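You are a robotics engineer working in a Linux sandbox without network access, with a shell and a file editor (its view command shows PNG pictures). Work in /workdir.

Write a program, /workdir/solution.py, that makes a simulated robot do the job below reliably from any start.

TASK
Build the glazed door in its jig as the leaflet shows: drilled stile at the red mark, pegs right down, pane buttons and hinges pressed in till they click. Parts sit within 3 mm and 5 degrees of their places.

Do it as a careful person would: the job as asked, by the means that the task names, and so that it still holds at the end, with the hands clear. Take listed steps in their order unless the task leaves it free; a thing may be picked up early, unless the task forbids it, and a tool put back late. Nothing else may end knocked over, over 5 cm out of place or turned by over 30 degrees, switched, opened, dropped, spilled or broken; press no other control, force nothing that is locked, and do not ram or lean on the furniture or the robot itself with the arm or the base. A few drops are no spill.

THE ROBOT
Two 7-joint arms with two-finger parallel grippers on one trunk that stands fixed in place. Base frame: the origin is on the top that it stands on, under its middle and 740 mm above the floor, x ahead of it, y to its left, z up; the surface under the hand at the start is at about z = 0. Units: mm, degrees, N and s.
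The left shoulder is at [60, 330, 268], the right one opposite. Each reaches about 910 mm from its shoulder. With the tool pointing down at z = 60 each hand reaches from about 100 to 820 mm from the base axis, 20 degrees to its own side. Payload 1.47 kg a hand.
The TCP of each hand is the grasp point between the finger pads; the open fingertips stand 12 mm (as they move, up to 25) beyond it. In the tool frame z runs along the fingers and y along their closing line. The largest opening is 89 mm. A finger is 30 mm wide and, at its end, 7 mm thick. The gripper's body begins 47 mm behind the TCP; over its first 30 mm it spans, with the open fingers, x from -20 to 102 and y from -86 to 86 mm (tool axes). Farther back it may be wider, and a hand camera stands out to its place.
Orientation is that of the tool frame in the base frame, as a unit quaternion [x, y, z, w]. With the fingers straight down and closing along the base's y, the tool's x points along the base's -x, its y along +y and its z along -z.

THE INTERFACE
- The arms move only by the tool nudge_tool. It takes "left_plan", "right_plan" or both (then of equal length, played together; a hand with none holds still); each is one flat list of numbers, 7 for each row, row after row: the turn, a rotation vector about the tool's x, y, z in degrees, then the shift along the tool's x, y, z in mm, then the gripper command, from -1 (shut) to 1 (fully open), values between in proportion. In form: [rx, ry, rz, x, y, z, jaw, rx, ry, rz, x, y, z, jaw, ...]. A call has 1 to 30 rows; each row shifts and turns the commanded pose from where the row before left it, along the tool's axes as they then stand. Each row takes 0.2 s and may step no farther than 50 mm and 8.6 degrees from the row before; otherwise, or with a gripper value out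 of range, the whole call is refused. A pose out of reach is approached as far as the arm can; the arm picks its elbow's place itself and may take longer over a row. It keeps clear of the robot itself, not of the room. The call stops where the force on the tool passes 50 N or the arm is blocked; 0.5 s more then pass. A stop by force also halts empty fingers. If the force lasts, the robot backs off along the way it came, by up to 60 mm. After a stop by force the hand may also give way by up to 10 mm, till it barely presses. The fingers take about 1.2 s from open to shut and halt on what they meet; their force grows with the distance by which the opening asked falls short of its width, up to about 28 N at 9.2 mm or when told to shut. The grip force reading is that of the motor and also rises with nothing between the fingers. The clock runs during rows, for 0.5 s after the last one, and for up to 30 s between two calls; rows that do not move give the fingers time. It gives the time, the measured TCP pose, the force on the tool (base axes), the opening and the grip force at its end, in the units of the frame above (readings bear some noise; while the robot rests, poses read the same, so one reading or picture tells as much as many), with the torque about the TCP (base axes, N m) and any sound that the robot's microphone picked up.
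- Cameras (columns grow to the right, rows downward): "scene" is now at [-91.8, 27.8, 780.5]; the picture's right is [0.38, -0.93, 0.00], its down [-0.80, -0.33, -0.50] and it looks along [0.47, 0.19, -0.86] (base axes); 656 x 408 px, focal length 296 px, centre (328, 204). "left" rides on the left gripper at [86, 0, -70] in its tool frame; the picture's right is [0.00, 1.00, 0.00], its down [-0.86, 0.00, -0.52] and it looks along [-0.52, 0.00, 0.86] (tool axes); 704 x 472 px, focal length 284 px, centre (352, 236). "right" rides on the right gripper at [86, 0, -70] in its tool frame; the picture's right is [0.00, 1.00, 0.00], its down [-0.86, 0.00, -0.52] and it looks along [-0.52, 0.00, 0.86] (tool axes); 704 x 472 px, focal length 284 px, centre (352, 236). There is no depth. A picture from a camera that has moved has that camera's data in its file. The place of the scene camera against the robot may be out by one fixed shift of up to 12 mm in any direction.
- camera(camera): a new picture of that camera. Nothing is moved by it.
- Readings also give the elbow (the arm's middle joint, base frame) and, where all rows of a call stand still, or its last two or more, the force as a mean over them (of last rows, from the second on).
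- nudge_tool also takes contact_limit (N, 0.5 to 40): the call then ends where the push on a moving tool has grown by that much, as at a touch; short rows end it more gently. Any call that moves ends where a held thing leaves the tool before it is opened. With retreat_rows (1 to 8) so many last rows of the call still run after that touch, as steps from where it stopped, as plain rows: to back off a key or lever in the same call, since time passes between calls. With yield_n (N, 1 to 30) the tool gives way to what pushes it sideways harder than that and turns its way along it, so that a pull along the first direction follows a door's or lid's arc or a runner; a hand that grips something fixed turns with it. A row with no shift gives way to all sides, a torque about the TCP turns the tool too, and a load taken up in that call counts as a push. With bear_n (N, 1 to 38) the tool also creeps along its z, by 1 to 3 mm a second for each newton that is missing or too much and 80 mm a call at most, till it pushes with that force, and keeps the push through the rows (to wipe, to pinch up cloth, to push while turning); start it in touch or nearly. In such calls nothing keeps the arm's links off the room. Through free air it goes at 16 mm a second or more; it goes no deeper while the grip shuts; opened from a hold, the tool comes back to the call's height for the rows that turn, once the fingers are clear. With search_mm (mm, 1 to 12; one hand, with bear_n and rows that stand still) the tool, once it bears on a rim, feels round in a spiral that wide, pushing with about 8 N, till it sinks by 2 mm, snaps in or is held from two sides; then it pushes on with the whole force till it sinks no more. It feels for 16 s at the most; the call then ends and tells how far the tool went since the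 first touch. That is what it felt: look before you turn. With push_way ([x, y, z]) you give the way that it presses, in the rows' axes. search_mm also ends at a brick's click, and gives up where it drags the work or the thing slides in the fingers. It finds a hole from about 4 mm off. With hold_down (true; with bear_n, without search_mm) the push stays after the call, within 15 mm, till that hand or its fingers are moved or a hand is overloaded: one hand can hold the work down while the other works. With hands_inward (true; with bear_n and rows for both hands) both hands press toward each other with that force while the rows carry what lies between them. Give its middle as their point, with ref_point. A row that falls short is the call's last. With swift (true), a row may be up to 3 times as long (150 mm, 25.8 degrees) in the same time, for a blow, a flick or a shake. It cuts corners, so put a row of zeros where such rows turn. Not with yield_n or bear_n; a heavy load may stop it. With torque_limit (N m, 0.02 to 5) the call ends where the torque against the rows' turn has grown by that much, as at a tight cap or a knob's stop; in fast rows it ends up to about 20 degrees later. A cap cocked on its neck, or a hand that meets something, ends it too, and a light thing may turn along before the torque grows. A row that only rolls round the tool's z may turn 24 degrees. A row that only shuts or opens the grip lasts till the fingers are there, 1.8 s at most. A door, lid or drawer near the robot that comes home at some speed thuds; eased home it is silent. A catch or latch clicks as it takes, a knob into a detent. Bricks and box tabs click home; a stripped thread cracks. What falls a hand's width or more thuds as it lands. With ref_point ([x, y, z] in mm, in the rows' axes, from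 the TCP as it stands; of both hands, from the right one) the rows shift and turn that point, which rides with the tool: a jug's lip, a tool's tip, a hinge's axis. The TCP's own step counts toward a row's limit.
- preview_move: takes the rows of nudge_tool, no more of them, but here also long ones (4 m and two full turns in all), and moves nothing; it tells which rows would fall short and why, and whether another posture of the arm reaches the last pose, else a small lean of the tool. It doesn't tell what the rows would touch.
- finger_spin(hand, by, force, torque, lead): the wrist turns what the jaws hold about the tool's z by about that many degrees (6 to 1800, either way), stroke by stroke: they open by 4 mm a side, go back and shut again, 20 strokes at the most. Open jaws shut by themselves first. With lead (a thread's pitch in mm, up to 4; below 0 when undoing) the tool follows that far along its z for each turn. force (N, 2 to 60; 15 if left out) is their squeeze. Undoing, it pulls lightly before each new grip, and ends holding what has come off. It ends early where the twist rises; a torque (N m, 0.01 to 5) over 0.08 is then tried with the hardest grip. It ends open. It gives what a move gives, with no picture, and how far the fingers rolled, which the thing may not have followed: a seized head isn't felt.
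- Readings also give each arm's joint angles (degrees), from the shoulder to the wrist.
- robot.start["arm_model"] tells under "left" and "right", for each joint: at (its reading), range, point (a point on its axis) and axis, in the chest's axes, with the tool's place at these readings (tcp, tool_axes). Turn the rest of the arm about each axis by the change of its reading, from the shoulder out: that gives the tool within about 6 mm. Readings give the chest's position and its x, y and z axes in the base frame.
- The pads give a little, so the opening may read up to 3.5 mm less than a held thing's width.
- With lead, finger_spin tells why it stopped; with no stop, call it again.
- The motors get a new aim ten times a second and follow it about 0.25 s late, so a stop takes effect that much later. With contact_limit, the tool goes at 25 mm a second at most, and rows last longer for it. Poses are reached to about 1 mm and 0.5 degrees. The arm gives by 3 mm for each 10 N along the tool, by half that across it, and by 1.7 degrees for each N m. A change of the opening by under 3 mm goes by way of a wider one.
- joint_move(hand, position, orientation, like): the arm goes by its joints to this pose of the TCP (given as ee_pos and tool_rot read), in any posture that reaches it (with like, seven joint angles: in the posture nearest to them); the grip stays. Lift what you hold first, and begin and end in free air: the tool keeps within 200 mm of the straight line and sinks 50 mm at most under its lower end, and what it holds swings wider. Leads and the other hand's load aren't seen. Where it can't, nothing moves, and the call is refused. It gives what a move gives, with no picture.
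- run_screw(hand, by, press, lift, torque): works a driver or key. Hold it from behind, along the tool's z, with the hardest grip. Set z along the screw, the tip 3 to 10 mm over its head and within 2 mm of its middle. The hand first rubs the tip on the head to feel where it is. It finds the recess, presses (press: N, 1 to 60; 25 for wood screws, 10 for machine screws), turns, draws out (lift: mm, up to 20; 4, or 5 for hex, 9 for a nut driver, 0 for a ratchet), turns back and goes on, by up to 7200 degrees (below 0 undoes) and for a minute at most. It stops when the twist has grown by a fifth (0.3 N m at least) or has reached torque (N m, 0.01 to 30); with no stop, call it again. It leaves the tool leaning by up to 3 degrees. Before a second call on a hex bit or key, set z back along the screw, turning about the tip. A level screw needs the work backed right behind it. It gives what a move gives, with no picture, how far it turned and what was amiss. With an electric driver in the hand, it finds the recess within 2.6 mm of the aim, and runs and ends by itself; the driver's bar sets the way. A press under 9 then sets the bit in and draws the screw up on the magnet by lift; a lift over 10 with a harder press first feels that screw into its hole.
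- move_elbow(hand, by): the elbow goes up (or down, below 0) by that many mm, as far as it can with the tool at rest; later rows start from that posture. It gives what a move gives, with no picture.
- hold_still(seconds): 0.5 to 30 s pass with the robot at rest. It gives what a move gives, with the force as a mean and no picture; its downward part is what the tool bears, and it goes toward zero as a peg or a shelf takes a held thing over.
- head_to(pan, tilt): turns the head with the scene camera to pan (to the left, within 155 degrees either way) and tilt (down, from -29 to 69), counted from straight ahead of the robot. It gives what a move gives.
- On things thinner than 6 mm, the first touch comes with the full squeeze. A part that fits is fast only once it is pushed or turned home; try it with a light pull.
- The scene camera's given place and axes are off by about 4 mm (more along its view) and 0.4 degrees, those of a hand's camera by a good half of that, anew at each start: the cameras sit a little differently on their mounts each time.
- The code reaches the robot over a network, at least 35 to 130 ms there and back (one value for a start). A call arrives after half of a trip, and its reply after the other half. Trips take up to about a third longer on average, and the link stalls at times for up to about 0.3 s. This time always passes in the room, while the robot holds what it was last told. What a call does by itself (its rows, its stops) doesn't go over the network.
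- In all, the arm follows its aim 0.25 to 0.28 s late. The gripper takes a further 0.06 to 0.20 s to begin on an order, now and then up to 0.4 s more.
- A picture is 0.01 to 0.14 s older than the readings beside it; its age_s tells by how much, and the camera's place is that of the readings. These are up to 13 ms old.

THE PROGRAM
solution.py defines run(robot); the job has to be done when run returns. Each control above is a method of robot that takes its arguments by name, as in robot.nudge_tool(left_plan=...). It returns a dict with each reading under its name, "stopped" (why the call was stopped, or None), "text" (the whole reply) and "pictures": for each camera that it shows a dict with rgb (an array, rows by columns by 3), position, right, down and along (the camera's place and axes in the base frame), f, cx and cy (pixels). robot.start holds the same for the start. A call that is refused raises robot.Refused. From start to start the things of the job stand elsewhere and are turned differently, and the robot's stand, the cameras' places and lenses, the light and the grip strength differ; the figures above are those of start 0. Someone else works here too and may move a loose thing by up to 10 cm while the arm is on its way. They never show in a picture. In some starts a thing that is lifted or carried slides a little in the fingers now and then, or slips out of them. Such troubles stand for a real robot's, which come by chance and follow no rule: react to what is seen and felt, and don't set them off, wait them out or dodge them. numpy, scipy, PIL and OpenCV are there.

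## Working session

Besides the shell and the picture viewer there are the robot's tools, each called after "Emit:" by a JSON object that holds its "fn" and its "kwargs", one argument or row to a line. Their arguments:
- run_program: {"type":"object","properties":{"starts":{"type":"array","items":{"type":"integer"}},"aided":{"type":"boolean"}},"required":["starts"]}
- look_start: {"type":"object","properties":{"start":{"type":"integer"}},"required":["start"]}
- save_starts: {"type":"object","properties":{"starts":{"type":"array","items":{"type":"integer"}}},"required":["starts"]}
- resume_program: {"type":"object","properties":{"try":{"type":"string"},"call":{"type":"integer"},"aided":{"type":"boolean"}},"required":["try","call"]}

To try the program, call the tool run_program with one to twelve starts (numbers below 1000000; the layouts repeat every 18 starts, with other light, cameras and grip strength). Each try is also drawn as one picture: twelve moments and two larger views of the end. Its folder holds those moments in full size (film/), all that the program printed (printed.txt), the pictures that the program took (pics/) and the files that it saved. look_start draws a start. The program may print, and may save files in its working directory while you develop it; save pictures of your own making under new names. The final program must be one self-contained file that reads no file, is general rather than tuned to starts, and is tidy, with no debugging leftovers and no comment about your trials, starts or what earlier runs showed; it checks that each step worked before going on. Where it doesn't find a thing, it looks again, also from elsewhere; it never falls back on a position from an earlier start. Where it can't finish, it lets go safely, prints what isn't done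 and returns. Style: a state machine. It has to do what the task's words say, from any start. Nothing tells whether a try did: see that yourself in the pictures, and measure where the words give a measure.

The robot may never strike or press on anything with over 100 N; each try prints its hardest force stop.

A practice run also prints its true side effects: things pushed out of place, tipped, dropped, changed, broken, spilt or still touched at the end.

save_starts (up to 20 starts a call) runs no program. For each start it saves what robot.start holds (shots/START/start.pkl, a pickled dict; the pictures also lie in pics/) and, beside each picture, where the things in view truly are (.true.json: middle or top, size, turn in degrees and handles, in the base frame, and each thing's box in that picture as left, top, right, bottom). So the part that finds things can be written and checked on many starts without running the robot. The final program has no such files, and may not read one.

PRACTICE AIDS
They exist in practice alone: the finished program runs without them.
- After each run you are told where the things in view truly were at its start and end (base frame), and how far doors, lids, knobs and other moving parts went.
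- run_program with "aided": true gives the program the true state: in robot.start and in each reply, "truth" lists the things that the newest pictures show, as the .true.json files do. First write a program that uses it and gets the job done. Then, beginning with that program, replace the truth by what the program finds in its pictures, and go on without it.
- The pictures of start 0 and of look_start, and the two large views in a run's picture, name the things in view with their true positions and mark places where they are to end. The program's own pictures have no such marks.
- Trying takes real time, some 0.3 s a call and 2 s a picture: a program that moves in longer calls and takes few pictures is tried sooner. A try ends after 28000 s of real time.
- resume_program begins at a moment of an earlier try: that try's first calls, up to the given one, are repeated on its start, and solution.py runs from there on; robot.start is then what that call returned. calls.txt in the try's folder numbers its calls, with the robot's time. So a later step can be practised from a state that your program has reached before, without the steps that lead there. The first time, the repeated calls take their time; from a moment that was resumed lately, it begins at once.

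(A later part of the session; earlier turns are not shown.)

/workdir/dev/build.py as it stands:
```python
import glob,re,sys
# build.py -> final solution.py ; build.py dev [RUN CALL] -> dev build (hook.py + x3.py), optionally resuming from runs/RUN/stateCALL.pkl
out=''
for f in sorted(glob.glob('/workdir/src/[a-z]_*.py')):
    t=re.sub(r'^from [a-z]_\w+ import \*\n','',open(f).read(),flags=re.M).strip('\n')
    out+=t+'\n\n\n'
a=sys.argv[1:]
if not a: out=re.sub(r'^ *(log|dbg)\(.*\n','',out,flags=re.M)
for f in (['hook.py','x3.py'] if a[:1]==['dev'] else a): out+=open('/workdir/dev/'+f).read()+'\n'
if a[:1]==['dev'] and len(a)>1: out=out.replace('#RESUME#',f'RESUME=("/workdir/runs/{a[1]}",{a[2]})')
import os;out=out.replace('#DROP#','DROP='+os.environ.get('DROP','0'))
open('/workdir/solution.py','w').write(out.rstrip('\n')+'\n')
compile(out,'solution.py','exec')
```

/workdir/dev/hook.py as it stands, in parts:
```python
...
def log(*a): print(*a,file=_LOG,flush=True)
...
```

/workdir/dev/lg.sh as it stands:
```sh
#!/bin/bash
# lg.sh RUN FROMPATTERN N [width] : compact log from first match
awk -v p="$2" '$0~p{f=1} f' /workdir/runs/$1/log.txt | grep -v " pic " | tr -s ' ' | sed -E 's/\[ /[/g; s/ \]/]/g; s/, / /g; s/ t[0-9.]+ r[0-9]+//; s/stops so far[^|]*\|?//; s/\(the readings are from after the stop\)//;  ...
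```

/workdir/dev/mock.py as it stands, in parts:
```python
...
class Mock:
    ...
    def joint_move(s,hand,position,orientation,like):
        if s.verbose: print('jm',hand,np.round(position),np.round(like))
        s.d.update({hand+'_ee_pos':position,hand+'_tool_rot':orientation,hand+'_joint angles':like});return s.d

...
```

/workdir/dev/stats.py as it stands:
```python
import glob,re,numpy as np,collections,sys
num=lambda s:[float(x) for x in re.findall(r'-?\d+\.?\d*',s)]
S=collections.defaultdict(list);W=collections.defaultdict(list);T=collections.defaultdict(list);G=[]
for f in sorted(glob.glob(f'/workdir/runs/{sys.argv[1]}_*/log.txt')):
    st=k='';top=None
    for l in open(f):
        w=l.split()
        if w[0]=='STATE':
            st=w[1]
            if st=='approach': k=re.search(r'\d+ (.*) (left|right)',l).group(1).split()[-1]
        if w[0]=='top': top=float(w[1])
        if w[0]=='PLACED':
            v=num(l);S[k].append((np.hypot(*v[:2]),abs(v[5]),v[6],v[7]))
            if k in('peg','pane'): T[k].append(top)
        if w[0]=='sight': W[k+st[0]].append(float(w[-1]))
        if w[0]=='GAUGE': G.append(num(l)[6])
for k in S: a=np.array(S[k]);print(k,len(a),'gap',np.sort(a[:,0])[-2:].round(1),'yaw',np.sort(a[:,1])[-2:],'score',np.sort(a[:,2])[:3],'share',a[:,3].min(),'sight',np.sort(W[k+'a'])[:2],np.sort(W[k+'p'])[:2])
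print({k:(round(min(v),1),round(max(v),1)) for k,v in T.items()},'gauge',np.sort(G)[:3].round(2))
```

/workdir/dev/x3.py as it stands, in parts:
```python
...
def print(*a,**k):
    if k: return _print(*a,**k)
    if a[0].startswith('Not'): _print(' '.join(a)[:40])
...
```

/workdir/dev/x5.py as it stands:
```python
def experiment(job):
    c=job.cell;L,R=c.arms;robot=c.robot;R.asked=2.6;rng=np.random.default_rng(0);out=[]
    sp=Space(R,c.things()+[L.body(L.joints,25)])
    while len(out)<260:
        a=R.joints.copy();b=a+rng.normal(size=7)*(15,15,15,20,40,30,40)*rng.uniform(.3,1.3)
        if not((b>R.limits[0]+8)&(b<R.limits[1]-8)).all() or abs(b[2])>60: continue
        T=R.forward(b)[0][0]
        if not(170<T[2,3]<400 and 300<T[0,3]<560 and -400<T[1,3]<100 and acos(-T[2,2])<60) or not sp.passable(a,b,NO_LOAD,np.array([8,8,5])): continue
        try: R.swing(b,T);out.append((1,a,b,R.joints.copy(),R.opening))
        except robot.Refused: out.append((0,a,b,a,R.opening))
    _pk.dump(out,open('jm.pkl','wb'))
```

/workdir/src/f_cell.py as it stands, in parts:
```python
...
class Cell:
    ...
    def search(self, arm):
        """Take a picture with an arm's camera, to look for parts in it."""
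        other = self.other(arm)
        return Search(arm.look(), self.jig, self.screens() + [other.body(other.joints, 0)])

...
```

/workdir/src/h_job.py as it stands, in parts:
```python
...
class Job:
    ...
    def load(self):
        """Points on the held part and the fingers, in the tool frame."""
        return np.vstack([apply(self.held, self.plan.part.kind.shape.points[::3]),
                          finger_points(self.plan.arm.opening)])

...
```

```bash
cd /workdir && grep -E "^ +#35[3-9] " runs/029_start75/log.txt | cut -c1-330; sed -n '/^35[5-7]/p' runs/029_start75/calls.txt | cut -c1-400; python3 dev/stats.py '02[369]' | head -30; ls runs/029_start75/pics | sed -n '/^3[56]/p' | head; grep -n "def nudge\|joint angles" dev/*.py | head
```

```text
  #353 t474.8 r708 nudge r [279.7, 60.3, 38.5] F [7.0, 2.7, 4.4] w 20.6  {'bear_n': 10, 'search_mm': 2} the right tool went since the first touch: [-0.6, -1.1, -4.7]
  #354 pic 78 right
  #355 t477.1 r712 nudge r [279.6, 60.3, 38.4] F [0.5, 0.0, 0.2] w 26.3   
  #356 t479.1 r713 nudge r [273.3, 55.7, 94.9] F [0.1, -1.0, -0.5] w 26.3   
  #357 pic 79 right
  #358 t481.0 r715 joint r [280.1, 51.9, 162.8] F [0.4, -0.2, -0.9] w 26.3 [ 40  -7  18 139  14  38 138]  
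  #359 pic 80 right
355 477.1 s nudge_tool
356 479.1 s nudge_tool
357 479.3 s camera
stile 66 gap [1.  1.3] yaw [0.3 0.3] score [0.76 0.77 0.78] share 0.68 sight [2.02 2.05] [1.89 1.91]
rail 65 gap [1.2 1.3] yaw [0.3 0.3] score [0.73 0.76 0.79] share 0.74 sight [2.02 2.03] [1.84 1.89]
peg 128 gap [1.6 1.7] yaw [1.2 2. ] score [0.52 0.54 0.58] share 0.63 sight [1.99 2.01] [2.06 2.07]
bar 63 gap [1.5 1.6] yaw [0.6 0.7] score [0.36 0.63 0.74] share 0.9 sight [2.1  2.11] [1.97 2.  ]
pane 120 gap [1.6 1.7] yaw [1.  1.3] score [0.59 0.64 0.65] share 0.46 sight [1.61 1.67] [1.5  1.51]
button 116 gap [1.2 1.2] yaw [4.6 5. ] score [0.56 0.6  0.62] share 0.94 sight [1.8  1.81] [1.53 1.58]
hinge 58 gap [1.3 1.5] yaw [2.7 3.1] score [0.41 0.42 0.43] share 0.76 sight [1.57 1.58] [1.26 1.44]
{'peg': (-0.6, -0.0), 'pane': (-0.3, 1.2)} gauge [0.63 0.65 0.65]
350_right.json
350_right.png
354_right.json
354_right.png
357_right.json
357_right.png
359_right.json
359_right.png
361_right.json
361_right.png
dev/hook.py:27:            log(f'  #{_NC[0]} t{d["time"]} r{_tm.time()-_T0:.0f} {n[:5]} {h[0]}',d[h+'_ee_pos'],'F',d[h+'_ft_force'],'w',d[h+'_grip_width'],np.round(d[h+'_joint angles']).astype(int) if n=='joint_move' or len(k.get(h+'_plan',[]))>84 else '',o or '',' | '.join(ex)[:330])
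dev/kin0.py:41:    qq=np.array(d[A.h+'_joint angles']);f=fk(A.h,qq)
dev/lib0.py:25:        print(s.h,'t',d['time'],'go',np.round(p,1),'err',np.round(s.p-p,1),np.round(np.degrees(Rot.from_matrix(s.R@R.T).as_rotvec()),2),'F',d[s.h+'_ft_force'],'w',d[s.h+'_grip_width'],d[s.h+'_joint angles'],d['stopped'],list(d['pictures']))
dev/mock.py:9:        s.d.update({hand+'_ee_pos':position,hand+'_tool_rot':orientation,hand+'_joint angles':like});return s.d
```

```bash
cd /workdir && cat > dev/lgdev.py <<'E'
import re,glob,sys,numpy as np
for d in sorted(glob.glob('runs/%s_*'%sys.argv[1])):
    L=open(d+'/log.txt').read().split('\n');last=None;what=''
    for i,l in enumerate(L):
        m=re.search(r'w [\d.]+ (\[[^\]]*\])',l)
        if m: last=m.group(1)
        if l.startswith('STATE approach'): what=l[15:50]
        if l.startswith('STATE let_go'):
            n=[x for x in L[i+1:i+4] if ' nudge ' in x][:2]
            p=[np.array(eval(re.search(r'nudge . (\[[^\]]*\])',x).group(1))) for x in n]
            t=[float(re.search(r' t([\d.]+)',x).group(1)) for x in n]
            e=p[1]-p[0]-(0,0,62)
            if np.linalg.norm(e)>2.0: print(d[5:],n[1].split()[0],what[:22],e.round(1),round(t[1]-t[0],1),re.sub(' +',' ',last))
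E
python3 dev/lgdev.py '02[369]' | head -40; cat runs/029_start75/pics/357_right.json | head -c 600; python3 - <<'E'
import pickle
s=pickle.load(open('/workdir/shots/0/start.pkl','rb'))
print(s['arm_model']['right']['range'])
E
```

```text
023_start54 #286 268 peg left [-0.  0.  [ 1.4 -0.5 -1.5] 2.0 [ 34 3 26 145 -2 33 -28]
023_start54 #359 343 pane right [-0.  0 [-2.  -1.8  0.3] 2.0 [ 52 32 7 102 -5 46 152]
023_start54 #508 492 pane button left [ [ 1.7 -0.9  1. ] 1.9 [ 42 10 5 133 -1 38 -27]
023_start55 #310 291 long bar right [-0 [-2.  -3.8 -4.4] 2.0 [ 37 16 23 133 -12 33 160]
023_start56 #286 268 long bar right [ 0 [-0.6 -0.2 -2. ] 2.1 [ 38 16 22 133 -12 32 159]
023_start57 #498 479 short bar right [3 [-1.1  0.3 -1.8] 2.0 [ 40 18 17 129 -9 33 64]
023_start57 #858 841 pane button left [ [ 1.1  2.1 -0.2] 2.0 [ 10 -9 5 158 3 32 -28]
023_start58 #254 232 peg right [-23.    [ 0.6  2.1 -0.3] 2.0 [-24 30 4 96 10 82 22]
023_start58 #281 264 long bar right [24 [  0.5 -12.5   0.4] 2.0 [-46 -31 95 142 65 58 0]
023_start58 #367 351 pane right [-0.  0 [-0.9  0.2  2. ] 2.0 [ -1 16 4 127 -2 37 49]
023_start58 #398 375 pane right [10. -0 [-0.3  1.4 -1.6] 2.2 [ -7 -4 12 155 -13 24 62]
023_start58 #424 406 pane right [10. -0 [-1.9  0.8  0.3] 2.0 [ 5 8 -7 140 -10 27 52]
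023_start58 #525 507 pane button right  [-2.1 -0.8 -1.1] 2.0 [ 14 14 35 147 -64 -17 25]
023_start59 #71 54 plain stile left [- [-1.6  0.1  1.7] 2.0 [ 8 -19 47 163 25 33 121]
023_start59 #128 110 peg left [-0.  0.  [-1.9  0.  -3.8] 2.0 [ 11 -2 5 150 0 32 46]
023_start59 #276 257 long bar right [-0 [ 0.   0.4 -2.7] 2.0 [ 38 27 22 117 -15 39 -21]
023_start59 #314 277 short bar right [3 [-0.7 -1.9 -2.1] 2.0 [ 19 36 40 110 -10 52 -118]
023_start59 #457 436 pane left [ 0. -0. [-1.4 -0.2 -1.7] 2.0 [ 52 -2 -3 151 -1 31 -41]
023_start59 #643 626 pane button right  [-5.4  3.  -0.3] 2.1 [ 66 37 8 94 2 80 -158]
023_start59 #663 647 pane button right  [-1.5 -1.7  0.8] 2.0 [ 40 8 19 131 -17 53 -34]
023_start60 #166 148 peg left [-0.  0.  [-3.1  0.8 -4.8] 2.0 [ 16 -2 0 150 0 32 -44]
023_start60 #298 279 long bar right [-0 [ 0.2 -0.1 -2.8] 2.0 [ 44 26 14 118 -10 37 -25]
023_start61 #211 193 peg right [-0.  0. [-0.9  0.5 -5.2] 2.0 [ -7 19 -10 122 5 40 40]
023_start61 #272 254 short bar right [2 [10.2 10.2 -2.1] 2.0 [-22 36 61 124 -4 54 -91]
023_start61 #473 457 pane button right  [-1.2  1.1 -1.3] 1.9 [-33 23 31 150 26 -39 -21]
023_start62 #110 91 rail left [ 0.  3.  [ 0.7 -1.3 -1.5] 2.0 [ 0 20 50 136 -28 34 72]
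023_start63 #89 71 rail left [-0.  3.  [ 0.   0.6 -2.5] 1.9 [ 10 -16 30 169 18 26 23]
023_start63 #534 514 pane button right  [10.2  1.1 -0.2] 2.0 [ 34 34 -50 115 50 72 48]
023_start64 #124 106 peg left [-0.  0.  [ 0.  -0.5 -2.7] 2.0 [ 25 4 5 142 0 33 90]
023_start65 #201 183 peg left [-0.  0.  [-2.5 -0.9 -3.5] 2.0 [ 45 18 8 123 -4 39 -50]
023_start65 #313 294 long bar right [-0 [ 0.8 -2.3 -4.8] 2.0 [ 33 17 28 132 -14 34 161]
023_start65 #332 314 short bar right [3 [ 0.2 -0.3 -3. ] 2.0 [ 33 15 31 136 -16 31 76]
026_start54 #392 376 pane right [-0.  0 [ 1.1 -2.  -1.2] 2.0 [ 48 18 5 123 -3 38 -36]
026_start54 #541 522 pane button right  [ 2.  -0.5 -0.1] 2.0 [ 49 36 21 94 -16 52 75]
026_start54 #582 564 hinge left [ 6. -0 [ 2.1 -0.4  0.2] 2.0 [ 1 -2 22 143 1 40 22]
026_start57 #353 334 long bar right [-0 [ 3.6 -3.6 -4.4] 2.0 [ 37 16 23 132 -12 34 159]
026_start65 #95 77 rail left [-0.  3.  [-1.   0.8 -1.7] 2.0 [ 12 -16 27 169 16 26 24]
026_start65 #263 245 peg right [-0.  0. [-0.5 -4.2 -5.3] 1.9 [ 53 -13 11 162 5 31 -1]
026_start66 #83 64 plain stile left [- [ 0.3  0.3 -2.1] 2.0 [ 10 6 48 149 -10 27 156]
026_start66 #104 86 rail left [ 7.  3.  [ 0.1  1.7 -2.1] 2.0 [ 4 5 29 146 9 42 26]
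{"position": [242.5, 14.5, 146.1], "right": [0.868, -0.4964, 0.0028], "down": [-0.4257, -0.7414, 0.5189], "along": [-0.2555, -0.4516, -0.8548], "f": 284.5, "cx": 352.0, "cy": 236.0, "age_s": 0.083}[[-175.0, 175.0], [-116.0, 118.0], [-175.0, 175.0], [-3.0, 181.0], [-175.0, 175.0], [-95.0, 178.0], [-175.0, 175.0]]
```

```bash
cd /workdir && cat > solution.py <<'E'
import numpy as np
def run(robot):
    def show(t,d): print(t,d['time'],d['right_ee_pos'],d['right_ft_force'],d['right_grip_width'],d['stopped'],np.round(d['right_joint angles'],1))
    show('start',robot.start); print(robot.start['text'][-500:])
    jaw=2*10/89-1
    show('hold',robot.hold_still(seconds=0.5))
    show('still',robot.nudge_tool(right_plan=[0,0,0,0,0,0,jaw]*3))
    jaw=2*27/89-1
    show('open',robot.nudge_tool(right_plan=[0,0,0,0,0,0,jaw]))
    jaw=2*45/89-1
    show('open',robot.nudge_tool(right_plan=[0,0,0,0,0,0,jaw]))
    for k in range(3):
        show('tiny',robot.nudge_tool(right_plan=[0,0,0,0,0,-1,jaw]))
    for k in range(5):
        show('up',robot.nudge_tool(right_plan=[0,0,0,0,0,-10,jaw]))
E
```

```text
(no output)
```

Emit:
{"fn": "resume_program", "kwargs": {
  "try": "029_start75",
  "call": 353
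}}

```text
start 75: the program ran to its end; ended at 487 s after 12 calls; force stops 0; side effects: none; picture: runs/030_start75/film.png
truly, at the start (base frame, mm): drilled hinge stile middle [254.0, 262.0, 9.0], turned 3.0 degrees; plain stile middle [292.0, 351.0, 9.0], turned -2.0 degrees; door rail middle [240.0, 422.0, 9.0], turned -1.0 degrees; long glazing bar middle [358.0, -267.0, 9.0], turned -92.0 degrees; short glazing bar middle [517.0, -288.0, 9.0], turned -120.0 degrees; corner peg middle [440.0, 207.0, 21.0], turned -90.0 degrees; frosted pane middle [205.0, -181.0, 16.0], turned -90.0 degrees; corner peg middle [440.0, 165.0, 21.0], turned -90.0 degrees; frosted pane middle [207.0, -324.0, 16.0], turned -90.0 degrees; corner peg middle [440.0, 123.0, 21.0], turned -90.0 degrees; frosted pane middle [279.0, -189.0, 16.0], turned -90.0 degrees; corner peg middle [440.0, 81.0, 21.0], turned -90.0 degrees; frosted pane middle [282.0, -327.0, 16.0], turned -89.0 degrees; pane button middle [440.0, 39.0, 17.0], turned -90.0 degrees; pane button middle [414.0, -14.0, 10.0], turned 24.0 degrees; pane button middle [408.0, -54.0, 10.0], turned -119.0 degrees
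truly, at the end (base frame, mm): drilled hinge stile middle [357.0, 60.0, 21.0], turned -90.0 degrees; plain stile middle [203.0, 60.0, 21.0], turned 90.0 degrees; door rail middle [280.0, 177.0, 21.0], turned 0.0 degrees; door rail middle [281.0, -57.0, 21.0], turned -180.0 degrees; long glazing bar middle [280.0, 60.0, 21.0], turned -90.0 degrees; short glazing bar middle [517.0, -288.0, 9.0], turned -120.0 degrees; corner peg middle [200.0, 180.0, 29.0], turned -101.0 degrees; frosted pane middle [205.0, -181.0, 16.0], turned -90.0 degrees; corner peg middle [360.0, 180.0, 29.0], turned -124.0 degrees; frosted pane middle [207.0, -324.0, 16.0], turned -90.0 degrees; corner peg middle [200.0, -60.0, 29.0], turned -101.0 degrees; frosted pane middle [279.0, -189.0, 16.0], turned -90.0 degrees; corner peg middle [360.0, -60.0, 29.0], turned -101.0 degrees; frosted pane middle [282.0, -327.0, 16.0], turned -89.0 degrees; pane button middle [440.0, 39.0, 17.0], turned -90.0 degrees; pane button middle [414.0, -14.0, 10.0], turned 24.0 degrees
start 474.8 [279.8, 60.4, 38.6] [7.2, 2.8, 5.3] 20.5 None [ 38.5  16.   21.4 133.9 -10.9  31.  157.1]
7.2, 2.8, 5.3]
right_mean force: [1.85, -1.77, 7.21]
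right_moment: [-0.02, -0.04, -0.56]
right_grip_width: 20.5
right_gripper_force: 24.0
right_joint angles: [38.5, 16.0, 21.4, 133.9, -10.9, 31.0, 157.1]
right_elbow: [147.4, -233.5, 537.5]
right joints allow a turn about the tool's z of: [20.0, -360.0]
the right tool went since the first touch: [-0.6, -1.1, -4.7]
chest position: [-0.1, 0.2, 268.1]
chest axes: [[1.0, 0.0, 0.0001], [0.0, 1.0, 0.0], [-0.0001, 0.0, 1.0]]
head pan, tilt: [12.3, 62.2]
hold 475.9 [279.7, 60.3, 38.6] [6.6, 2.3, 5.8] 20.5 None [ 38.5  16.   21.4 133.9 -10.9  31.  157.2]
still 477.2 [279.7, 60.2, 38.6] [7.5, 3.0, 4.7] 20.5 None [ 38.5  16.   21.4 133.9 -10.9  31.  157.2]
open 478.7 [279.7, 60.3, 38.5] [-0.1, -1.1, 0.5] 26.5 None [ 38.6  16.   21.3 133.9 -10.9  31.  157.3]
open 479.9 [279.7, 60.3, 38.5] [-0.2, 0.4, -0.4] 44.2 None [ 38.6  16.   21.3 133.9 -10.9  31.  157.2]
tiny 480.8 [275.4, 57.9, 35.6] [0.9, -0.2, 3.4] 45.2 None [ 38.6  15.9  21.5 134.6 -10.8  30.5 157. ]
tiny 481.6 [273.8, 57.3, 35.8] [1.0, 0.3, 1.6] 44.7 None [ 38.6  15.8  21.7 134.8 -10.6  30.5 156.8]
tiny 482.5 [273.6, 56.9, 35.9] [-0.9, -0.5, 1.2] 44.7 None [ 38.5  15.8  21.7 134.8 -10.4  30.7 156.7]
up 483.3 [274.3, 56.9, 45.6] [0.1, 0.5, -0.8] 44.5 None [ 38.   14.2  22.3 134.7  -9.1  32.1 155.6]
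up 484.2 [273.4, 57.3, 55.3] [-0.2, 0.3, -0.2] 44.5 None [ 37.8  12.8  22.8 134.6  -7.9  33.6 154.9]
up 485.1 [273.7, 56.5, 66.0] [0.3, -0.4, 0.3] 44.5 None [ 37.4  11.1  23.3 134.5  -6.7  35.2 154. ]
up 485.9 [273.7, 56.2, 76.1] [-0.3, 0.4, 0.0] 44.5 None [ 37.1   9.5  23.7 134.3  -5.5  36.8 153.2]
up 486.8 [273.0, 56.9, 86.3] [0.2, -0.3, -0.2] 44.5 None [ 37.    8.1  24.  133.9  -4.5  38.4 152.5]
```

```bash
cd /workdir && cat > solution.py <<'E'
import numpy as np
def run(robot):
    def show(t,d): print(t,d['time'],d['right_ee_pos'],d['right_ft_force'],d['right_grip_width'],d['stopped'],np.round(d['right_joint angles'],1))
    d=robot.start
    jaw=2*10/89-1
    print(robot.preview_move(right_plan=[0,0,0,0,0,-0.1,jaw])['text'][:400])
    try: show('jm',robot.joint_move(hand='right',position=d['right_ee_pos'],orientation=d['right_tool_rot'],like=d['right_joint angles']))
    except robot.Refused as e: print('REF',e)
    jaw=2*27/89-1
    show('open',robot.nudge_tool(right_plan=[0,0,0,0,0,0,jaw]))
    for k in range(2):
        show('tiny',robot.nudge_tool(right_plan=[0,0,0,0,0,-1,jaw]))
    show('up',robot.nudge_tool(right_plan=[0,0,0,0,0,-10,jaw]*5))
E
```

```text
(no output)
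```

Emit:
{"fn": "resume_program", "kwargs": {
  "try": "029_start75",
  "call": 353
}}

```text
start 75: the program ran to its end; ended at 480 s after 6 calls; force stops 0; side effects: none; picture: runs/031_start75/film.png
truly, at the start (base frame, mm): drilled hinge stile middle [254.0, 262.0, 9.0], turned 3.0 degrees; plain stile middle [292.0, 351.0, 9.0], turned -2.0 degrees; door rail middle [240.0, 422.0, 9.0], turned -1.0 degrees; long glazing bar middle [358.0, -267.0, 9.0], turned -92.0 degrees; short glazing bar middle [517.0, -288.0, 9.0], turned -120.0 degrees; corner peg middle [440.0, 207.0, 21.0], turned -90.0 degrees; frosted pane middle [205.0, -181.0, 16.0], turned -90.0 degrees; corner peg middle [440.0, 165.0, 21.0], turned -90.0 degrees; frosted pane middle [207.0, -324.0, 16.0], turned -90.0 degrees; corner peg middle [440.0, 123.0, 21.0], turned -90.0 degrees; frosted pane middle [279.0, -189.0, 16.0], turned -90.0 degrees; corner peg middle [440.0, 81.0, 21.0], turned -90.0 degrees; frosted pane middle [282.0, -327.0, 16.0], turned -89.0 degrees; pane button middle [440.0, 39.0, 17.0], turned -90.0 degrees; pane button middle [414.0, -14.0, 10.0], turned 24.0 degrees; pane button middle [408.0, -54.0, 10.0], turned -119.0 degrees
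truly, at the end (base frame, mm): drilled hinge stile middle [357.0, 60.0, 21.0], turned -90.0 degrees; plain stile middle [203.0, 60.0, 21.0], turned 90.0 degrees; door rail middle [280.0, 177.0, 21.0], turned 0.0 degrees; door rail middle [281.0, -57.0, 21.0], turned 180.0 degrees; long glazing bar middle [280.0, 60.0, 21.0], turned -90.0 degrees; short glazing bar middle [517.0, -288.0, 9.0], turned -120.0 degrees; frosted pane middle [205.0, -181.0, 16.0], turned -90.0 degrees; corner peg middle [360.0, 180.0, 29.0], turned -124.0 degrees; frosted pane middle [207.0, -324.0, 16.0], turned -90.0 degrees; corner peg middle [200.0, -60.0, 29.0], turned -101.0 degrees; frosted pane middle [279.0, -189.0, 16.0], turned -90.0 degrees; frosted pane middle [282.0, -327.0, 16.0], turned -89.0 degrees; pane button middle [440.0, 39.0, 17.0], turned -90.0 degrees; pane button middle [414.0, -14.0, 10.0], turned 24.0 degrees; pane button middle [410.0, -100.0, 10.0], turned 62.0 degrees; cup hinge middle [535.0, 405.0, 31.0], turned 20.0 degrees
every row is in reach
jm 475.8 [280.1, 60.4, 38.7] [0.5, -0.5, 0.7] 20.5 None [ 38.6  16.1  21.3 133.8 -10.9  31.1 157.5]
open 476.9 [280.0, 60.3, 38.5] [0.7, 0.4, -0.7] 26.3 None [ 38.6  16.1  21.4 133.8 -11.   31.1 157.1]
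tiny 477.7 [280.0, 60.4, 39.6] [-1.1, 0.5, 0.0] 26.3 None [ 38.5  15.9  21.4 133.8 -10.9  31.2 157. ]
tiny 478.6 [279.9, 60.4, 40.5] [-0.2, 0.4, -0.4] 26.3 None [ 38.5  15.7  21.5 133.8 -10.7  31.4 156.9]
up 480.2 [279.9, 60.8, 90.5] [-0.7, -0.8, 0.2] 26.3 None [ 37.1   8.5  23.5 132.6  -5.2  39.1 152.9]
```

```bash
cd /workdir && n=$(grep -n "TROUBLE the pane isn't right down" runs/029_start81/log.txt | head -1 | cut -d: -f1); awk -v n=$n 'NR>n-42 && NR<n+62' runs/029_start81/log.txt | grep -v " pic " | tr -s ' ' | sed -E 's/\[ /[/g; s/ \]/]/g; s/, / /g; s/ t[0-9.]+ r[0-9]+//' | grep -v "^ #.*joint" | cut -c1-150
```

```text
 #463 nudge l [202.0 -291.2 54.9] F [-0.1 -0.3 0.3] w 54.1 
STATE carry 463
held [1.1 -0.1 0.4] r[0. 0.1 0.1] 0.92 0.92
 predicted [-20. 43. 85. 136. -50. 83. -169.] 33 28.0
 #465 nudge l [226.5 52.5 67.5] F [-0.1 -0.7 -0.3] w 54.1 [-12 44 80 130 -42 81 -155] 
 #466 nudge l [247.4 86.4 65.9] F [1.1 -0.8 0.4] w 54.1 
STATE line_up 466
held [0.8 -0.1 0.5] r[-0. 0.2 0.] 0.90 0.90
 host [0.4 -0.5] [0.3 0.3] [0.3 -0.5] [-0.4 -0.2]
 #468 nudge l [247.7 85.4 66.8] F [0.3 1.6 -0.5] w 54.1 
STATE insert 468
held [0.8 -0.1 0.6] r[-0.1 0.2 -0.] 0.89 0.89
 host [0.5 -0.6] [0.4 0.1] [0.4 -0.7] [-0.2 -0.4]
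 #470 nudge l [247.6 85.7 56.8] F [0.3 0.2 1.6] w 54.1 {'contact_limit': 3} stopped in row 7 (left hand): the force on the tool changed by as much as 
short [-0.41 -0.22 1.17]
STATE let_go 470
 #471 nudge l [248.0 84.6 56.6] F [0.4 -0.3 -0.9] w 60.8 
 #472 nudge l [248.5 86.5 118.9] F [-0.6 -0.6 0.3] w 60.8 
STATE press 472
 #473 nudge l [247.8 86.5 119.0] F [-0.3 0.7 -0.9] w 0.1 
 #476 nudge l [248.3 112.0 75.0] F [0.6 0.6 0.1] w 0.1 
 #477 nudge l [247.3 112.0 56.4] F [-0.3 1.0 1.1] w 0.1 {'contact_limit': 3} stopped in row 7 (left hand): the force on the tool changed by as much as
top 3.1413601349978606
 #478 nudge l [248.1 111.2 56.4] F [-0.7 -0.7 4.9] w 0.1 {'bear_n': 4} 
top 3.1413601349978606
 #479 nudge l [248.0 112.0 56.4] F [1.3 0.6 2.9] w 0.1 [46 -14 3 166 2 29 -72] {'bear_n': 4} 
top 3.1413601349978606
 #480 nudge l [247.9 112.2 56.3] F [0.7 0.3 4.3] w 0.1 [46 -14 3 166 2 29 -72] {'bear_n': 4} 
top 3.041360134997859
 #481 nudge l [248.2 112.0 56.2] F [1.0 0.9 4.3] w 0.1 [46 -14 3 166 2 29 -72] {'bear_n': 4} 
top 2.941360134997865
 #482 nudge l [247.2 111.8 113.9] F [0.6 -0.5 0.5] w 0.1 
 #483 nudge l [247.3 111.8 113.7] F [-0.2 0.2 0.9] w 71.8 
TROUBLE the pane isn't right down
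STATE recover 483
 #484 nudge l [247.3 111.8 113.7] F [0.1 -0.6 0.5] w 71.8 
 #485 nudge l [247.0 111.7 123.8] F [0.7 -1.7 0.0] w 71.8 
STATE look_again 485
INSPECT pane [248. 112. 27.] 2.33 -> ([246.5 101.9 29.3] 'tilt 3 0.76 1.25')
STATE find_parts 489
STATE choose 489
INSPECT pane [279. -322. 16.] 2.29 -> ([278.8 -321.2 15.5] 'tilt 1 0.76 1.25')
STATE approach 495 pane left [-10. 0. 25.] lean 8 cost 2.7 
 #497 nudge l [153.2 329.7 562.7] F [0.5 -0.3 0.7] w 71.8 
sight [0.6 -0.5 0.] r[0. 0. 0.] 2.35
 #501 nudge l [278.4 -330.4 62.4] F [0.5 -0.1 0.0] w 71.8 
STATE pick 501
sight [0. 0.1 0.] r[0. 0. 0.] 2.26
 #503 nudge l [279.3 -329.6 37.6] F [-0.6 0.0 -0.3] w 71.8 {'contact_limit': 5} 
 #504 nudge l [278.9 -330.1 37.8] F [1.0 -0.1 -0.6] w 53.8 
 #505 nudge l [279.4 -330.7 52.5] F [0.2 0.1 -0.9] w 53.8 
STATE carry 505
held [0.5 -0.1 -0.6] r[-0.1 0.1 0.] 0.87 0.87
 predicted [45. -19. 4. 169. 15. 25. -54.] 24 16.0
 #507 nudge l [257.3 -20.1 66.8] F [0.0 -0.3 0.2] w 44.0 [46 1 13 149 9 24 -38] stopped in row 19 (left hand): the held thing left the tool; the comma
TROUBLE the left arm was stopped on its way: stopped in row 19 (left hand): the held thing left the tool; the commanded pose is now the measured one
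STATE recover 507
 #508 nudge l [257.4 -20.8 67.3] F [0.8 -0.2 0.3] w 61.0 
 #509 nudge l [256.8 -19.9 105.9] F [-0.1 -1.4 -0.5] w 61.0 
STATE look_again 509
INSPECT pane [257. -11. 45.] 3.00 -> ([264.8 -26.7 31.9] 'tilt 0 0.87 1.30')
STATE find_parts 513
STATE choose 513
STATE approach 513 pane right [-10. 0. 25.] lean 8 cost 2.3 
 #515 nudge r [153.5 -329.8 562.9] F [-0.5 -0.4 -0.1] w 72.2 
```

```bash
cd /workdir && grep -n "^STATE approach" runs/029_start81/log.txt | tail -8 | cut -c1-100; cat > solution.py <<'E'
import numpy as np
def run(robot):
    def show(t,d):
        c=robot.camera(camera='left')
        print(t,d['time'],d['left_ee_pos'],d['left_ft_force'],d['left_grip_width'],[ (x.get('middle'),x.get('size')) for x in c['truth'] if 'pane' in x['name'] and 'frost' in x['name'] and abs(x['middle'][0]-248)<10 and abs(x['middle'][1]-110)<30])
    show('s',robot.start)
    jaw=2*61/89-1
    show('open',robot.nudge_tool(left_plan=[0,0,0,0,0,0,jaw]))
    show('up',robot.nudge_tool(left_plan=[0,0,0,0,0,-10,jaw]*2))
E
```

```text
827:STATE approach 454 pane left [25.  0. 27.] lean 28 cost 5.4 
905:STATE approach 495 pane left [-10.   0.  25.] lean 8 cost 2.7 
941:STATE approach 513 pane right [-10.   0.  25.] lean 8 cost 2.3 
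994:STATE approach 537 pane right [-10.   0.  25.] lean 8 cost 2.3 
1046:STATE approach 560 pane right [10. -0. 25.] lean 8 cost 2.8 
1098:STATE approach 583 pane left [10.  0. 25.] lean 8 cost 2.9 
1157:STATE approach 611 pane left [-10.   0.  25.] lean 8 cost 2.8 
1209:STATE approach 634 pane right [10.  0. 25.] lean 8 cost 3.2 
```

Emit:
{"fn": "resume_program", "kwargs": {
  "try": "029_start81",
  "call": 470,
  "aided": true
}}

```text
start 81: the program crashed; ended at 648 s after 1 calls; force stops 0; side effects: door long bar is still touched; door pane1 is still touched; picture: runs/032_start81/film.png
truly, at the start (base frame, mm): drilled hinge stile middle [305.0, 270.0, 9.0], turned 0.0 degrees; plain stile middle [293.0, 339.0, 9.0], turned 2.0 degrees; door rail middle [326.0, 445.0, 9.0], turned 3.0 degrees; door rail middle [274.0, 616.0, 9.0], turned 138.0 degrees; long glazing bar middle [458.0, -287.0, 9.0], turned 122.0 degrees; short glazing bar middle [354.0, -278.0, 9.0], turned 91.0 degrees; corner peg middle [440.0, 207.0, 21.0], turned -90.0 degrees; frosted pane middle [187.0, -182.0, 16.0], turned -89.0 degrees; corner peg middle [440.0, 165.0, 21.0], turned -90.0 degrees; frosted pane middle [202.0, -316.0, 16.0], turned -88.0 degrees; corner peg middle [440.0, 123.0, 21.0], turned -90.0 degrees; frosted pane middle [266.0, -184.0, 16.0], turned -95.0 degrees; corner peg middle [440.0, 81.0, 21.0], turned -90.0 degrees; frosted pane middle [279.0, -321.0, 16.0], turned -90.0 degrees; pane button middle [440.0, 39.0, 17.0], turned -90.0 degrees; pane button middle [440.0, -3.0, 17.0], turned -90.0 degrees
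truly, at the end (base frame, mm): drilled hinge stile middle [357.0, 60.0, 21.0], turned -90.0 degrees; plain stile middle [203.0, 60.0, 21.0], turned 90.0 degrees; door rail middle [280.0, 178.0, 21.0], turned 0.0 degrees; door rail middle [280.0, -57.0, 21.0], turned 180.0 degrees; long glazing bar middle [280.0, 60.0, 21.0], turned -90.0 degrees; short glazing bar middle [281.0, 60.0, 21.0], turned 180.0 degrees; corner peg middle [200.0, 180.0, 29.0], turned -102.0 degrees; frosted pane middle [313.0, 7.0, 27.0], turned -90.0 degrees; corner peg middle [360.0, 180.0, 29.0], turned -56.0 degrees; frosted pane middle [248.0, 112.0, 32.0], turned 90.0 degrees; corner peg middle [200.0, -60.0, 29.0], turned -102.0 degrees; frosted pane middle [312.0, 112.0, 27.0], turned -90.0 degrees; frosted pane middle [279.0, -321.0, 16.0], turned -90.0 degrees; pane button middle [440.0, 39.0, 17.0], turned -90.0 degrees; pane button middle [440.0, -3.0, 17.0], turned -90.0 degrees; pane button middle [404.0, -123.0, 10.0], turned -176.0 degrees
Traceback (most recent call last):
  File "solution.py", line 6, in run
    show('s',robot.start)
    ~~~~^^^^^^^^^^^^^^^^^
  File "solution.py", line 5, in show
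    print(t,d['time'],d['left_ee_pos'],d['left_ft_force'],d['left_grip_width'],[ (x.get('middle'),x.get('size')) for x in c['truth'] if 'pane' in x['name'] and 'frost' in x['name'] and abs(x['middle'][0]-248)<10 and abs(x['middle'][1]-110)<30])
                                                                                                                                                                                             ~^^^^^^^^^^
KeyError: 'middle'
```

```bash
cd /workdir && cat > solution.py <<'E'
import numpy as np
def run(robot):
    def show(t,d):
        c=robot.camera(camera='left')
        def mid(x):
            return next(v for k,v in x.items() if 'middle' in k or 'top' in k)
        print(t,d['time'],d['left_ee_pos'],d['left_ft_force'],d['left_grip_width'],[ mid(x) for x in c['truth'] if 'frost' in str(x) and abs(mid(x)[0]-248)<10 and abs(mid(x)[1]-110)<30])
    jaw=2*61/89-1
    show('open',robot.nudge_tool(left_plan=[0,0,0,0,0,0,jaw]))
    from scipy.spatial.transform import Rotation as R
    u=R.from_quat(robot.start['left_tool_rot']).as_matrix()[2]*10
    show('up',robot.nudge_tool(left_plan=[0,0,0,*u,jaw]*6))
    show('shut',robot.nudge_tool(left_plan=[0,0,0,0,0,0,-1]))
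E
grep -E "^ +#47[3-6] " runs/029_start81/log.txt | cut -c1-170
```

```text
  #473 t653.2 r898 nudge l [247.8, 86.5, 119.0] F [-0.3, 0.7, -0.9] w 0.1   
  #474 t655.7 r900 joint l [199.1, 157.6, 190.1] F [0.5, 0.9, -0.2] w 0.1 [  27  -14   37  138   -8   93 -165]  
  #475 t658.4 r901 joint l [247.8, 111.4, 115.2] F [0.4, 0.0, 0.2] w 0.1 [ 47 -26   3 162   2  44 -72]  
  #476 t660.0 r902 nudge l [248.3, 112.0, 75.0] F [0.6, 0.6, 0.1] w 0.1   
```

Emit:
{"fn": "resume_program", "kwargs": {
  "try": "029_start81",
  "call": 470,
  "aided": true
}}

```text
start 81: the program ran to its end; ended at 654 s after 6 calls; force stops 0; side effects: none; picture: runs/033_start81/film.png
truly, at the start (base frame, mm): drilled hinge stile middle [305.0, 270.0, 9.0], turned 0.0 degrees; plain stile middle [293.0, 339.0, 9.0], turned 2.0 degrees; door rail middle [326.0, 445.0, 9.0], turned 3.0 degrees; door rail middle [274.0, 616.0, 9.0], turned 138.0 degrees; long glazing bar middle [458.0, -287.0, 9.0], turned 122.0 degrees; short glazing bar middle [354.0, -278.0, 9.0], turned 91.0 degrees; corner peg middle [440.0, 207.0, 21.0], turned -90.0 degrees; frosted pane middle [187.0, -182.0, 16.0], turned -89.0 degrees; corner peg middle [440.0, 165.0, 21.0], turned -90.0 degrees; frosted pane middle [202.0, -316.0, 16.0], turned -88.0 degrees; corner peg middle [440.0, 123.0, 21.0], turned -90.0 degrees; frosted pane middle [266.0, -184.0, 16.0], turned -95.0 degrees; corner peg middle [440.0, 81.0, 21.0], turned -90.0 degrees; frosted pane middle [279.0, -321.0, 16.0], turned -90.0 degrees; pane button middle [440.0, 39.0, 17.0], turned -90.0 degrees; pane button middle [440.0, -3.0, 17.0], turned -90.0 degrees
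truly, at the end (base frame, mm): drilled hinge stile middle [357.0, 60.0, 21.0], turned -90.0 degrees; plain stile middle [203.0, 60.0, 21.0], turned 90.0 degrees; door rail middle [280.0, 178.0, 21.0], turned 0.0 degrees; door rail middle [280.0, -57.0, 21.0], turned 180.0 degrees; long glazing bar middle [280.0, 59.0, 21.0], turned -90.0 degrees; short glazing bar middle [281.0, 60.0, 21.0], turned 180.0 degrees; corner peg middle [200.0, 180.0, 29.0], turned -102.0 degrees; frosted pane middle [313.0, 7.0, 27.0], turned -90.0 degrees; corner peg middle [360.0, 180.0, 29.0], turned -56.0 degrees; frosted pane middle [248.0, 110.0, 30.0], turned 90.0 degrees; corner peg middle [200.0, -60.0, 29.0], turned -102.0 degrees; frosted pane middle [312.0, 112.0, 27.0], turned -90.0 degrees; frosted pane middle [279.0, -321.0, 16.0], turned -90.0 degrees; pane button middle [440.0, 39.0, 17.0], turned -90.0 degrees; pane button middle [440.0, -3.0, 17.0], turned -90.0 degrees; pane button middle [440.0, -45.0, 17.0], turned -90.0 degrees
open 649.4 [247.9, 84.7, 56.7] [-0.7, 1.0, 0.1] 60.9 []
up 651.6 [247.7, 86.3, 117.6] [0.5, -0.4, 0.9] 60.9 []
shut 653.5 [247.7, 86.3, 117.4] [0.2, -0.8, 0.2] 0.1 []
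```

```bash
cd /workdir && for d in runs/02[369]_*; do awk -v d=${d#runs/} '/^STATE approach/{k=$4" "$5" "$6" "$7" "$8" "$9" "$10" "$11} /^STATE press/{s="";n=0} /^top/{s=s sprintf(" %.1f",$2);n++} /^STATE (check|recover)/{if(n>2||(n==2&&s~/^ [2-9]/))print d,k,s;n=0}' $d/log.txt; done | grep -v peg | head -20; grep -n "PANE\b\|PANE =" src/b_models.py | head -3; sed -n '/^def long_bar_shape/,/^def short_bar/p' src/b_models.py; sed -n '/^class Fit/,/^def best_fit/p' src/c_vision.py | head -70; grep -n "^FLAT\|^FREE" src/*.py
```

```text
023_start58 pane right [-0. 0. 23.] lean 0 cost  2.8 -0.1
023_start61 pane right [-0. 0. 23.] lean 0 cost  2.6 2.5 2.4 -0.1
026_start69 pane left [-10. 0. 25.] lean 8 cost  3.3 3.2 0.1
029_start74 pane left [-0. 0. 23.] lean 0 cost  1.3 1.3 1.1
029_start74 pane left [-6. 0. 26.] lean 16 cost  2.1 1.8 0.0
029_start74 pane left [ 0. -0. 23.] lean 0  3.0 0.0
029_start81 pane left [25. 0. 27.] lean 28 cost  3.1 3.1 3.1 3.0 2.9
130:PANE = Shape([box(-47, 47, -27, 27, 0, 4)], spacing=2)
242:PANES = Kind("pane", PANE, "glass", [(a * 32, b * 52, BED + 13, 90) for a, b in CORNERS], pane_grasps(), 2,
def long_bar_shape():
    solids = [box(-93.6, 93.6, -10, 10, 0, 8.8)]
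    for a in SIDES:
        solids += [box(a * 10.3, a * 93.6, -10, 10, 0, 13), box(a * 10.3, a * 107.5, -4, 4, 13, 18)]
    return Shape(solids, spacing=2)


def short_bar_shape():
class Fit:
    """The pose near a guess at which a shape's edges lie best on the views.

    freedom tells how far the guess may be off in x, y, z and about them; score is the part of
    the edges in view that the pictures bear out, share the most of them that one view shows.
    """

    def __init__(self, shape, guess, views, freedom=FLAT, spreads=(3, 2, 1), screens=(), floor=1.0):
        self.pose, self.score, self.share = guess, 0.0, 0.0
        freedom, change = np.array(freedom, float), np.zeros(6)
        for spread in spreads:
            traces = traces_of(views, shape, self.pose, screens, floor)
            if not traces:
                return
            for _ in range(3):
                points, rates, misses, weights = map(np.concatenate, zip(
                    *(trace.compare(self.pose, spread) for trace in traces)))
                rows = motion_rates(points, rates, self.pose[:3, 3]) * freedom
                weighted = rows.T * weights / spread ** 2
                change += np.linalg.solve(weighted @ rows + np.eye(6), weighted @ misses - change)
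                self.pose = moved(guess, change * freedom)
        self.score = np.concatenate([trace.compare(self.pose, 2)[3] for trace in traces]).mean()
        self.share = max(trace.share for trace in traces)


def best_fit(fits):
src/c_vision.py:4:FLAT = (20, 20, 0, 0, 0, 20)
src/c_vision.py:5:FREE = (20, 20, 20, 20, 20, 20)
```

```bash
cd /workdir && cat dev/t_plan.py | head -50; cat dev/xb.sh; cat dev/st.py; grep -n "TRUNK\|ARM_FEET\|^BENCH\|^WALL\|^LEAFLET" src/*.py | head; sed -n '/^def on_bench/,/^$/p' src/*.py; sh dev/lg.sh 029_start73 "TROUBLE" 2000 160 | grep -v "prev :" | grep -E "STATE approach|TROUBLE|INSPECT|REFUSED" | head -24; grep -c " prev" runs/029_start73/log.txt
```

```text
from rv import *
from mock import Mock
import json,time
from multiprocessing import Pool
JIGS={**{n:(330,110,0) for n in(0,5,6,8)},**{n:(280,60,0) for n in(1,2,3,9,11,15,17)},**{n:(330,10,0) for n in(10,12,16)},13:(330,-90,0),14:(330,-290,0),4:(474,-290,45),7:(509,-325,45)}
HING={1:[(265,412,-81),(145,496,60)],10:[(253,521,124),(214,383,-6)],4:[(35,550,0),(239,271,90)],7:[(38,561,0),(276,352,45)],0:[(85,390,107)]}
def layout(n):
    r=Mock(n,False);c=Cell(r);x,y,a=JIGS[n];c.jig=pose((x,y,0),rz(a));th={}
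    if os.path.exists(f'/workdir/dev/lay/{n}.pkl'):
        c.jig,ps=pickle.load(open(f'/workdir/dev/lay/{n}.pkl','rb'));c.parts=[Part(STEPS[k],p) for k,p in ps];return c
    for cam in['scene','left','right']:
        for t in json.load(open(f'../shots/{n}/pics/000_{cam}.true.json'))['things']: th[(t['name'],tuple(t['centre']))]=t
    K={'drilled hinge stile':DRILLED_STILE,'plain stile':PLAIN_STILE,'door rail':RAILS,'long glazing bar':LONG_BAR,'short glazing bar':SHORT_BAR,'corner peg':PEGS,'frosted pane':PANES,'pane button':BUTTONS}
    for t in th.values():
        k=K.get(t['name'])
        if k and not t['tilt']: c.parts.append(Part(k,pose(t['centre'],rz(t['yaw']+180))@pose(-k.shape.middle)))
    for x,y,a in HING.get(n,[]): c.parts.append(Part(HINGES,c.jig@pose((x,y,0),rz(a))))
    if n==10: c.parts.append(Part(BUTTONS,c.jig@pose((123.3,-20.4,12.5),turn_of((74.8,69.5,66.3)))))
    return c
def job(n):
    c=layout(n);s=f'{n}:';T0=time.time();cnt=[0];jm=c.robot.joint_move
    def f(**k): cnt[0]+=1;return jm(**k)
    c.robot.joint_move=f
    for k in STEPS:
        s+=' '+k.name[:2].upper()
        for g in k.goals:
          for _ in range(3):
            loose=[p for p in c.parts if p.kind is k and p.goal is None]
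            if not loose: break
            part=min(loose,key=lambda p:gap(p.pose,c.jig@g)[0]+1000*(not p.level))
            p=Planner(c,part,g,[]).best()
            if p is None: s+=f' NONE{part.pose[:2,3].round()}';part.pose=c.jig@g;part.goal=g;break
            a=p.arm;c.take_turn(a);s+=f' {a.side[0]}'+(f'/{acos(-p.grasp.tool[2,2]):.0f}' if p.grasp.tool[2,2]>-.999 else '')+('' if p.goal is not None else 'S')
            if c.other(a) not in c.parked: s+='!PARK'
            if not c.travel(a,p.pick.joints,p.pick.hover): s+='!GO';a.joints=p.pick.joints
            a.opening=p.grasp.width;c.robot.d[a.side+'_grip_width']=a.opening
            held=inverse(p.grasp.tool);load=np.vstack([apply(held,k.shape.points[::3]),finger_points(a.opening)]);ter=Terrain(c.things(part),12)
            up=raised(p.pick.tool,np.clip(c.lifts(p.pick.tool[None],load,ter)[0],2,62));q=a.follow([up]);a.aim=up
            if q is not None: a.joints=q[0]
            def sl(*tools,**o): a.joints=a.follow(tools)[-1];a.aim=tools[-1];sl.n=len(tools);sl.h=max(apply(t,load)[:,2].min() for t in tools);return True
            a.slide=sl
            if c.glide(a,p.put.tool,load,ter): s+=f'({sl.n},{sl.h:.0f})' if sl.n>45 or sl.h>62 else ''
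            else:
                W=list(level_ways(a.aim,p.put.tool));L=[c.lifts(w,load,ter) for w in W];ok=[w for w,l in zip(W,L) if l.max()<110]
                for w in ok: w[:,2,3]+=c.lifts(w,load,ter).max()
                F=[j for j in (a.follow([*w,p.put.tool]) for w in ok) if j is not None]
                s+=f'!NG';print(n,k.name,a.side,p.pick.tool[:2,3].round(),'L0 %.0f'%L[0][0],len(ok),len(F),a.joints.round().astype(int),p.put.joints.round().astype(int),flush=True)
                if not c.travel(a,p.put.joints,p.put.hover,part,load[::3]): s+='!CARRY';a.joints=p.put.joints
            part.pose=p.put.place;part.goal=p.goal
            if p.goal is not None: break
# xb.sh RUN STATECALL : dev build that resumes and runs experiment(job) of x5.py
python3 /workdir/dev/build.py dev $1 $2 && python3 - <<'E'
t=open('/workdir/solution.py').read()
t=t.replace("    state=getattr(job,state.__name__)\n","    return experiment(job)\n")+open('/workdir/dev/x5.py').read()
open('/workdir/solution.py','w').write(t)
E
from rv import *
from mock import Mock
def cell_at(r,n=None):
    d=rundir(r);n=n or max(int(os.path.basename(f)[5:-4]) for f in glob.glob(d+'/state*.pkl'))
    c=Cell(Mock(int(d.split('start')[-1])%18,False));c.jig,arms,ps,c.last=pickle.load(open(f'{d}/state{n}.pkl','rb'))
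    for k,p,g,w,nom in ps:
        q=Part(STEPS[k],p,w);q.goal=None if g is None else q.kind.goals[g];q.nominal=nom;c.parts.append(q)
    return c
src/b_models.py:12:BENCH = (-360.0, 385.0, -505.0, 800.0)
src/b_models.py:32:LEAFLET = Shape([Prism([(193, 0), (385, 0), (385, 270), (344, 270)], -212, 212)], spacing=50)
src/b_models.py:33:LEAFLET_IN_JIG = pose(turn=rx(90))
src/b_models.py:35:WALL = Shape([box(BENCH[1], 900, -2000, 2000, -100, 2000)], spacing=500)
src/b_models.py:36:ARM_FEET = [(60, 330), (60, -330)]
src/b_models.py:37:TRUNK = Shape([rod(60, 0, 120), rod(50, 0, 300, -25), rod(70, 300, 800, -85)]
src/b_models.py:38:              + [rod(63, 0, 330, *foot) for foot in ARM_FEET], spacing=50)
src/e_arms.py:191:    return min((np.r_[foot - point[:2], 0] for foot in ARM_FEET), key=length)
src/f_cell.py:26:        return self.walls() + [(TRUNK, pose())]
def on_bench(points, jig, margin=0):
    x, y, _ = apply(inverse(jig), points).T
    return np.min([x - BENCH[0], BENCH[1] - x, y - BENCH[2], BENCH[3] - y], 0) > margin

TROUBLE the rail isn't where it was
INSPECT rail [158. 442. 9.] 2.29 -> ([140.4 384.2 9.8] 'tilt 0 0.77 1.20')
STATE approach 249 rail right [-31. 8. 33.] lean 22 cost 5.2 stage
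 REFUSED joint_move  right [167. 362. 94.] [59. 50. 25. 74. 2. 50. 84.]
 REFUSED joint_move  right [167. 362. 94.] [59. 50. 25. 74. 2. 50. 84.]
TROUBLE no way to the rail
INSPECT rail [140. 384. 9.] 3.00 -> ([141.4 383.2 9.1] 'tilt 0 0.75 1.17')
STATE approach 386 rail left [-30. 3. 32.] lean 30 cost 5.0 stage
 REFUSED joint_move  left [171. 377. 94.] [23. -41. -33. 170. -26. 79. 3.]
 REFUSED joint_move  left [171. 377. 94.] [23. -41. -33. 170. -26. 79. 3.]
TROUBLE no way to the rail
INSPECT rail [141. 383. 9.] 3.00 -> ([141.1 383.6 8.6] 'tilt 0 0.77 1.20')
STATE approach 519 rail left [-31. 3. 34.] lean 20 cost 5.8 stage
 REFUSED joint_move  left [171. 377. 96.] [48. -89. -62. 172. -53. 110. 30.]
 REFUSED joint_move  left [171. 377. 96.] [48. -89. -62. 172. -53. 110. 30.]
TROUBLE no way to the rail
INSPECT rail [141. 384. 9.] 3.00 -> ([140.9 383.6 8.9] 'tilt 0 0.77 1.20')
STATE approach 645 rail left [-31. 8. 33.] lean 22 cost 6.5 stage
 REFUSED joint_move  left [168. 362. 94.] [67. -101. -64. 173. -56. 124. 54.]
 REFUSED joint_move  left [168. 362. 94.] [67. -101. -64. 173. -56. 124. 54.]
TROUBLE no way to the rail
INSPECT rail [141. 384. 9.] 3.00 -> ([140.9 383.7 9.0] 'tilt 0 0.76 1.20')
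STATE approach 769 rail left [-31. -2. 33.] lean 22 cost 6.6 stage
INSPECT rail [318. 398. 9.] 3.00 -> ([317.4 398.3 9.0] 'tilt 0 0.77 1.25')
842
```

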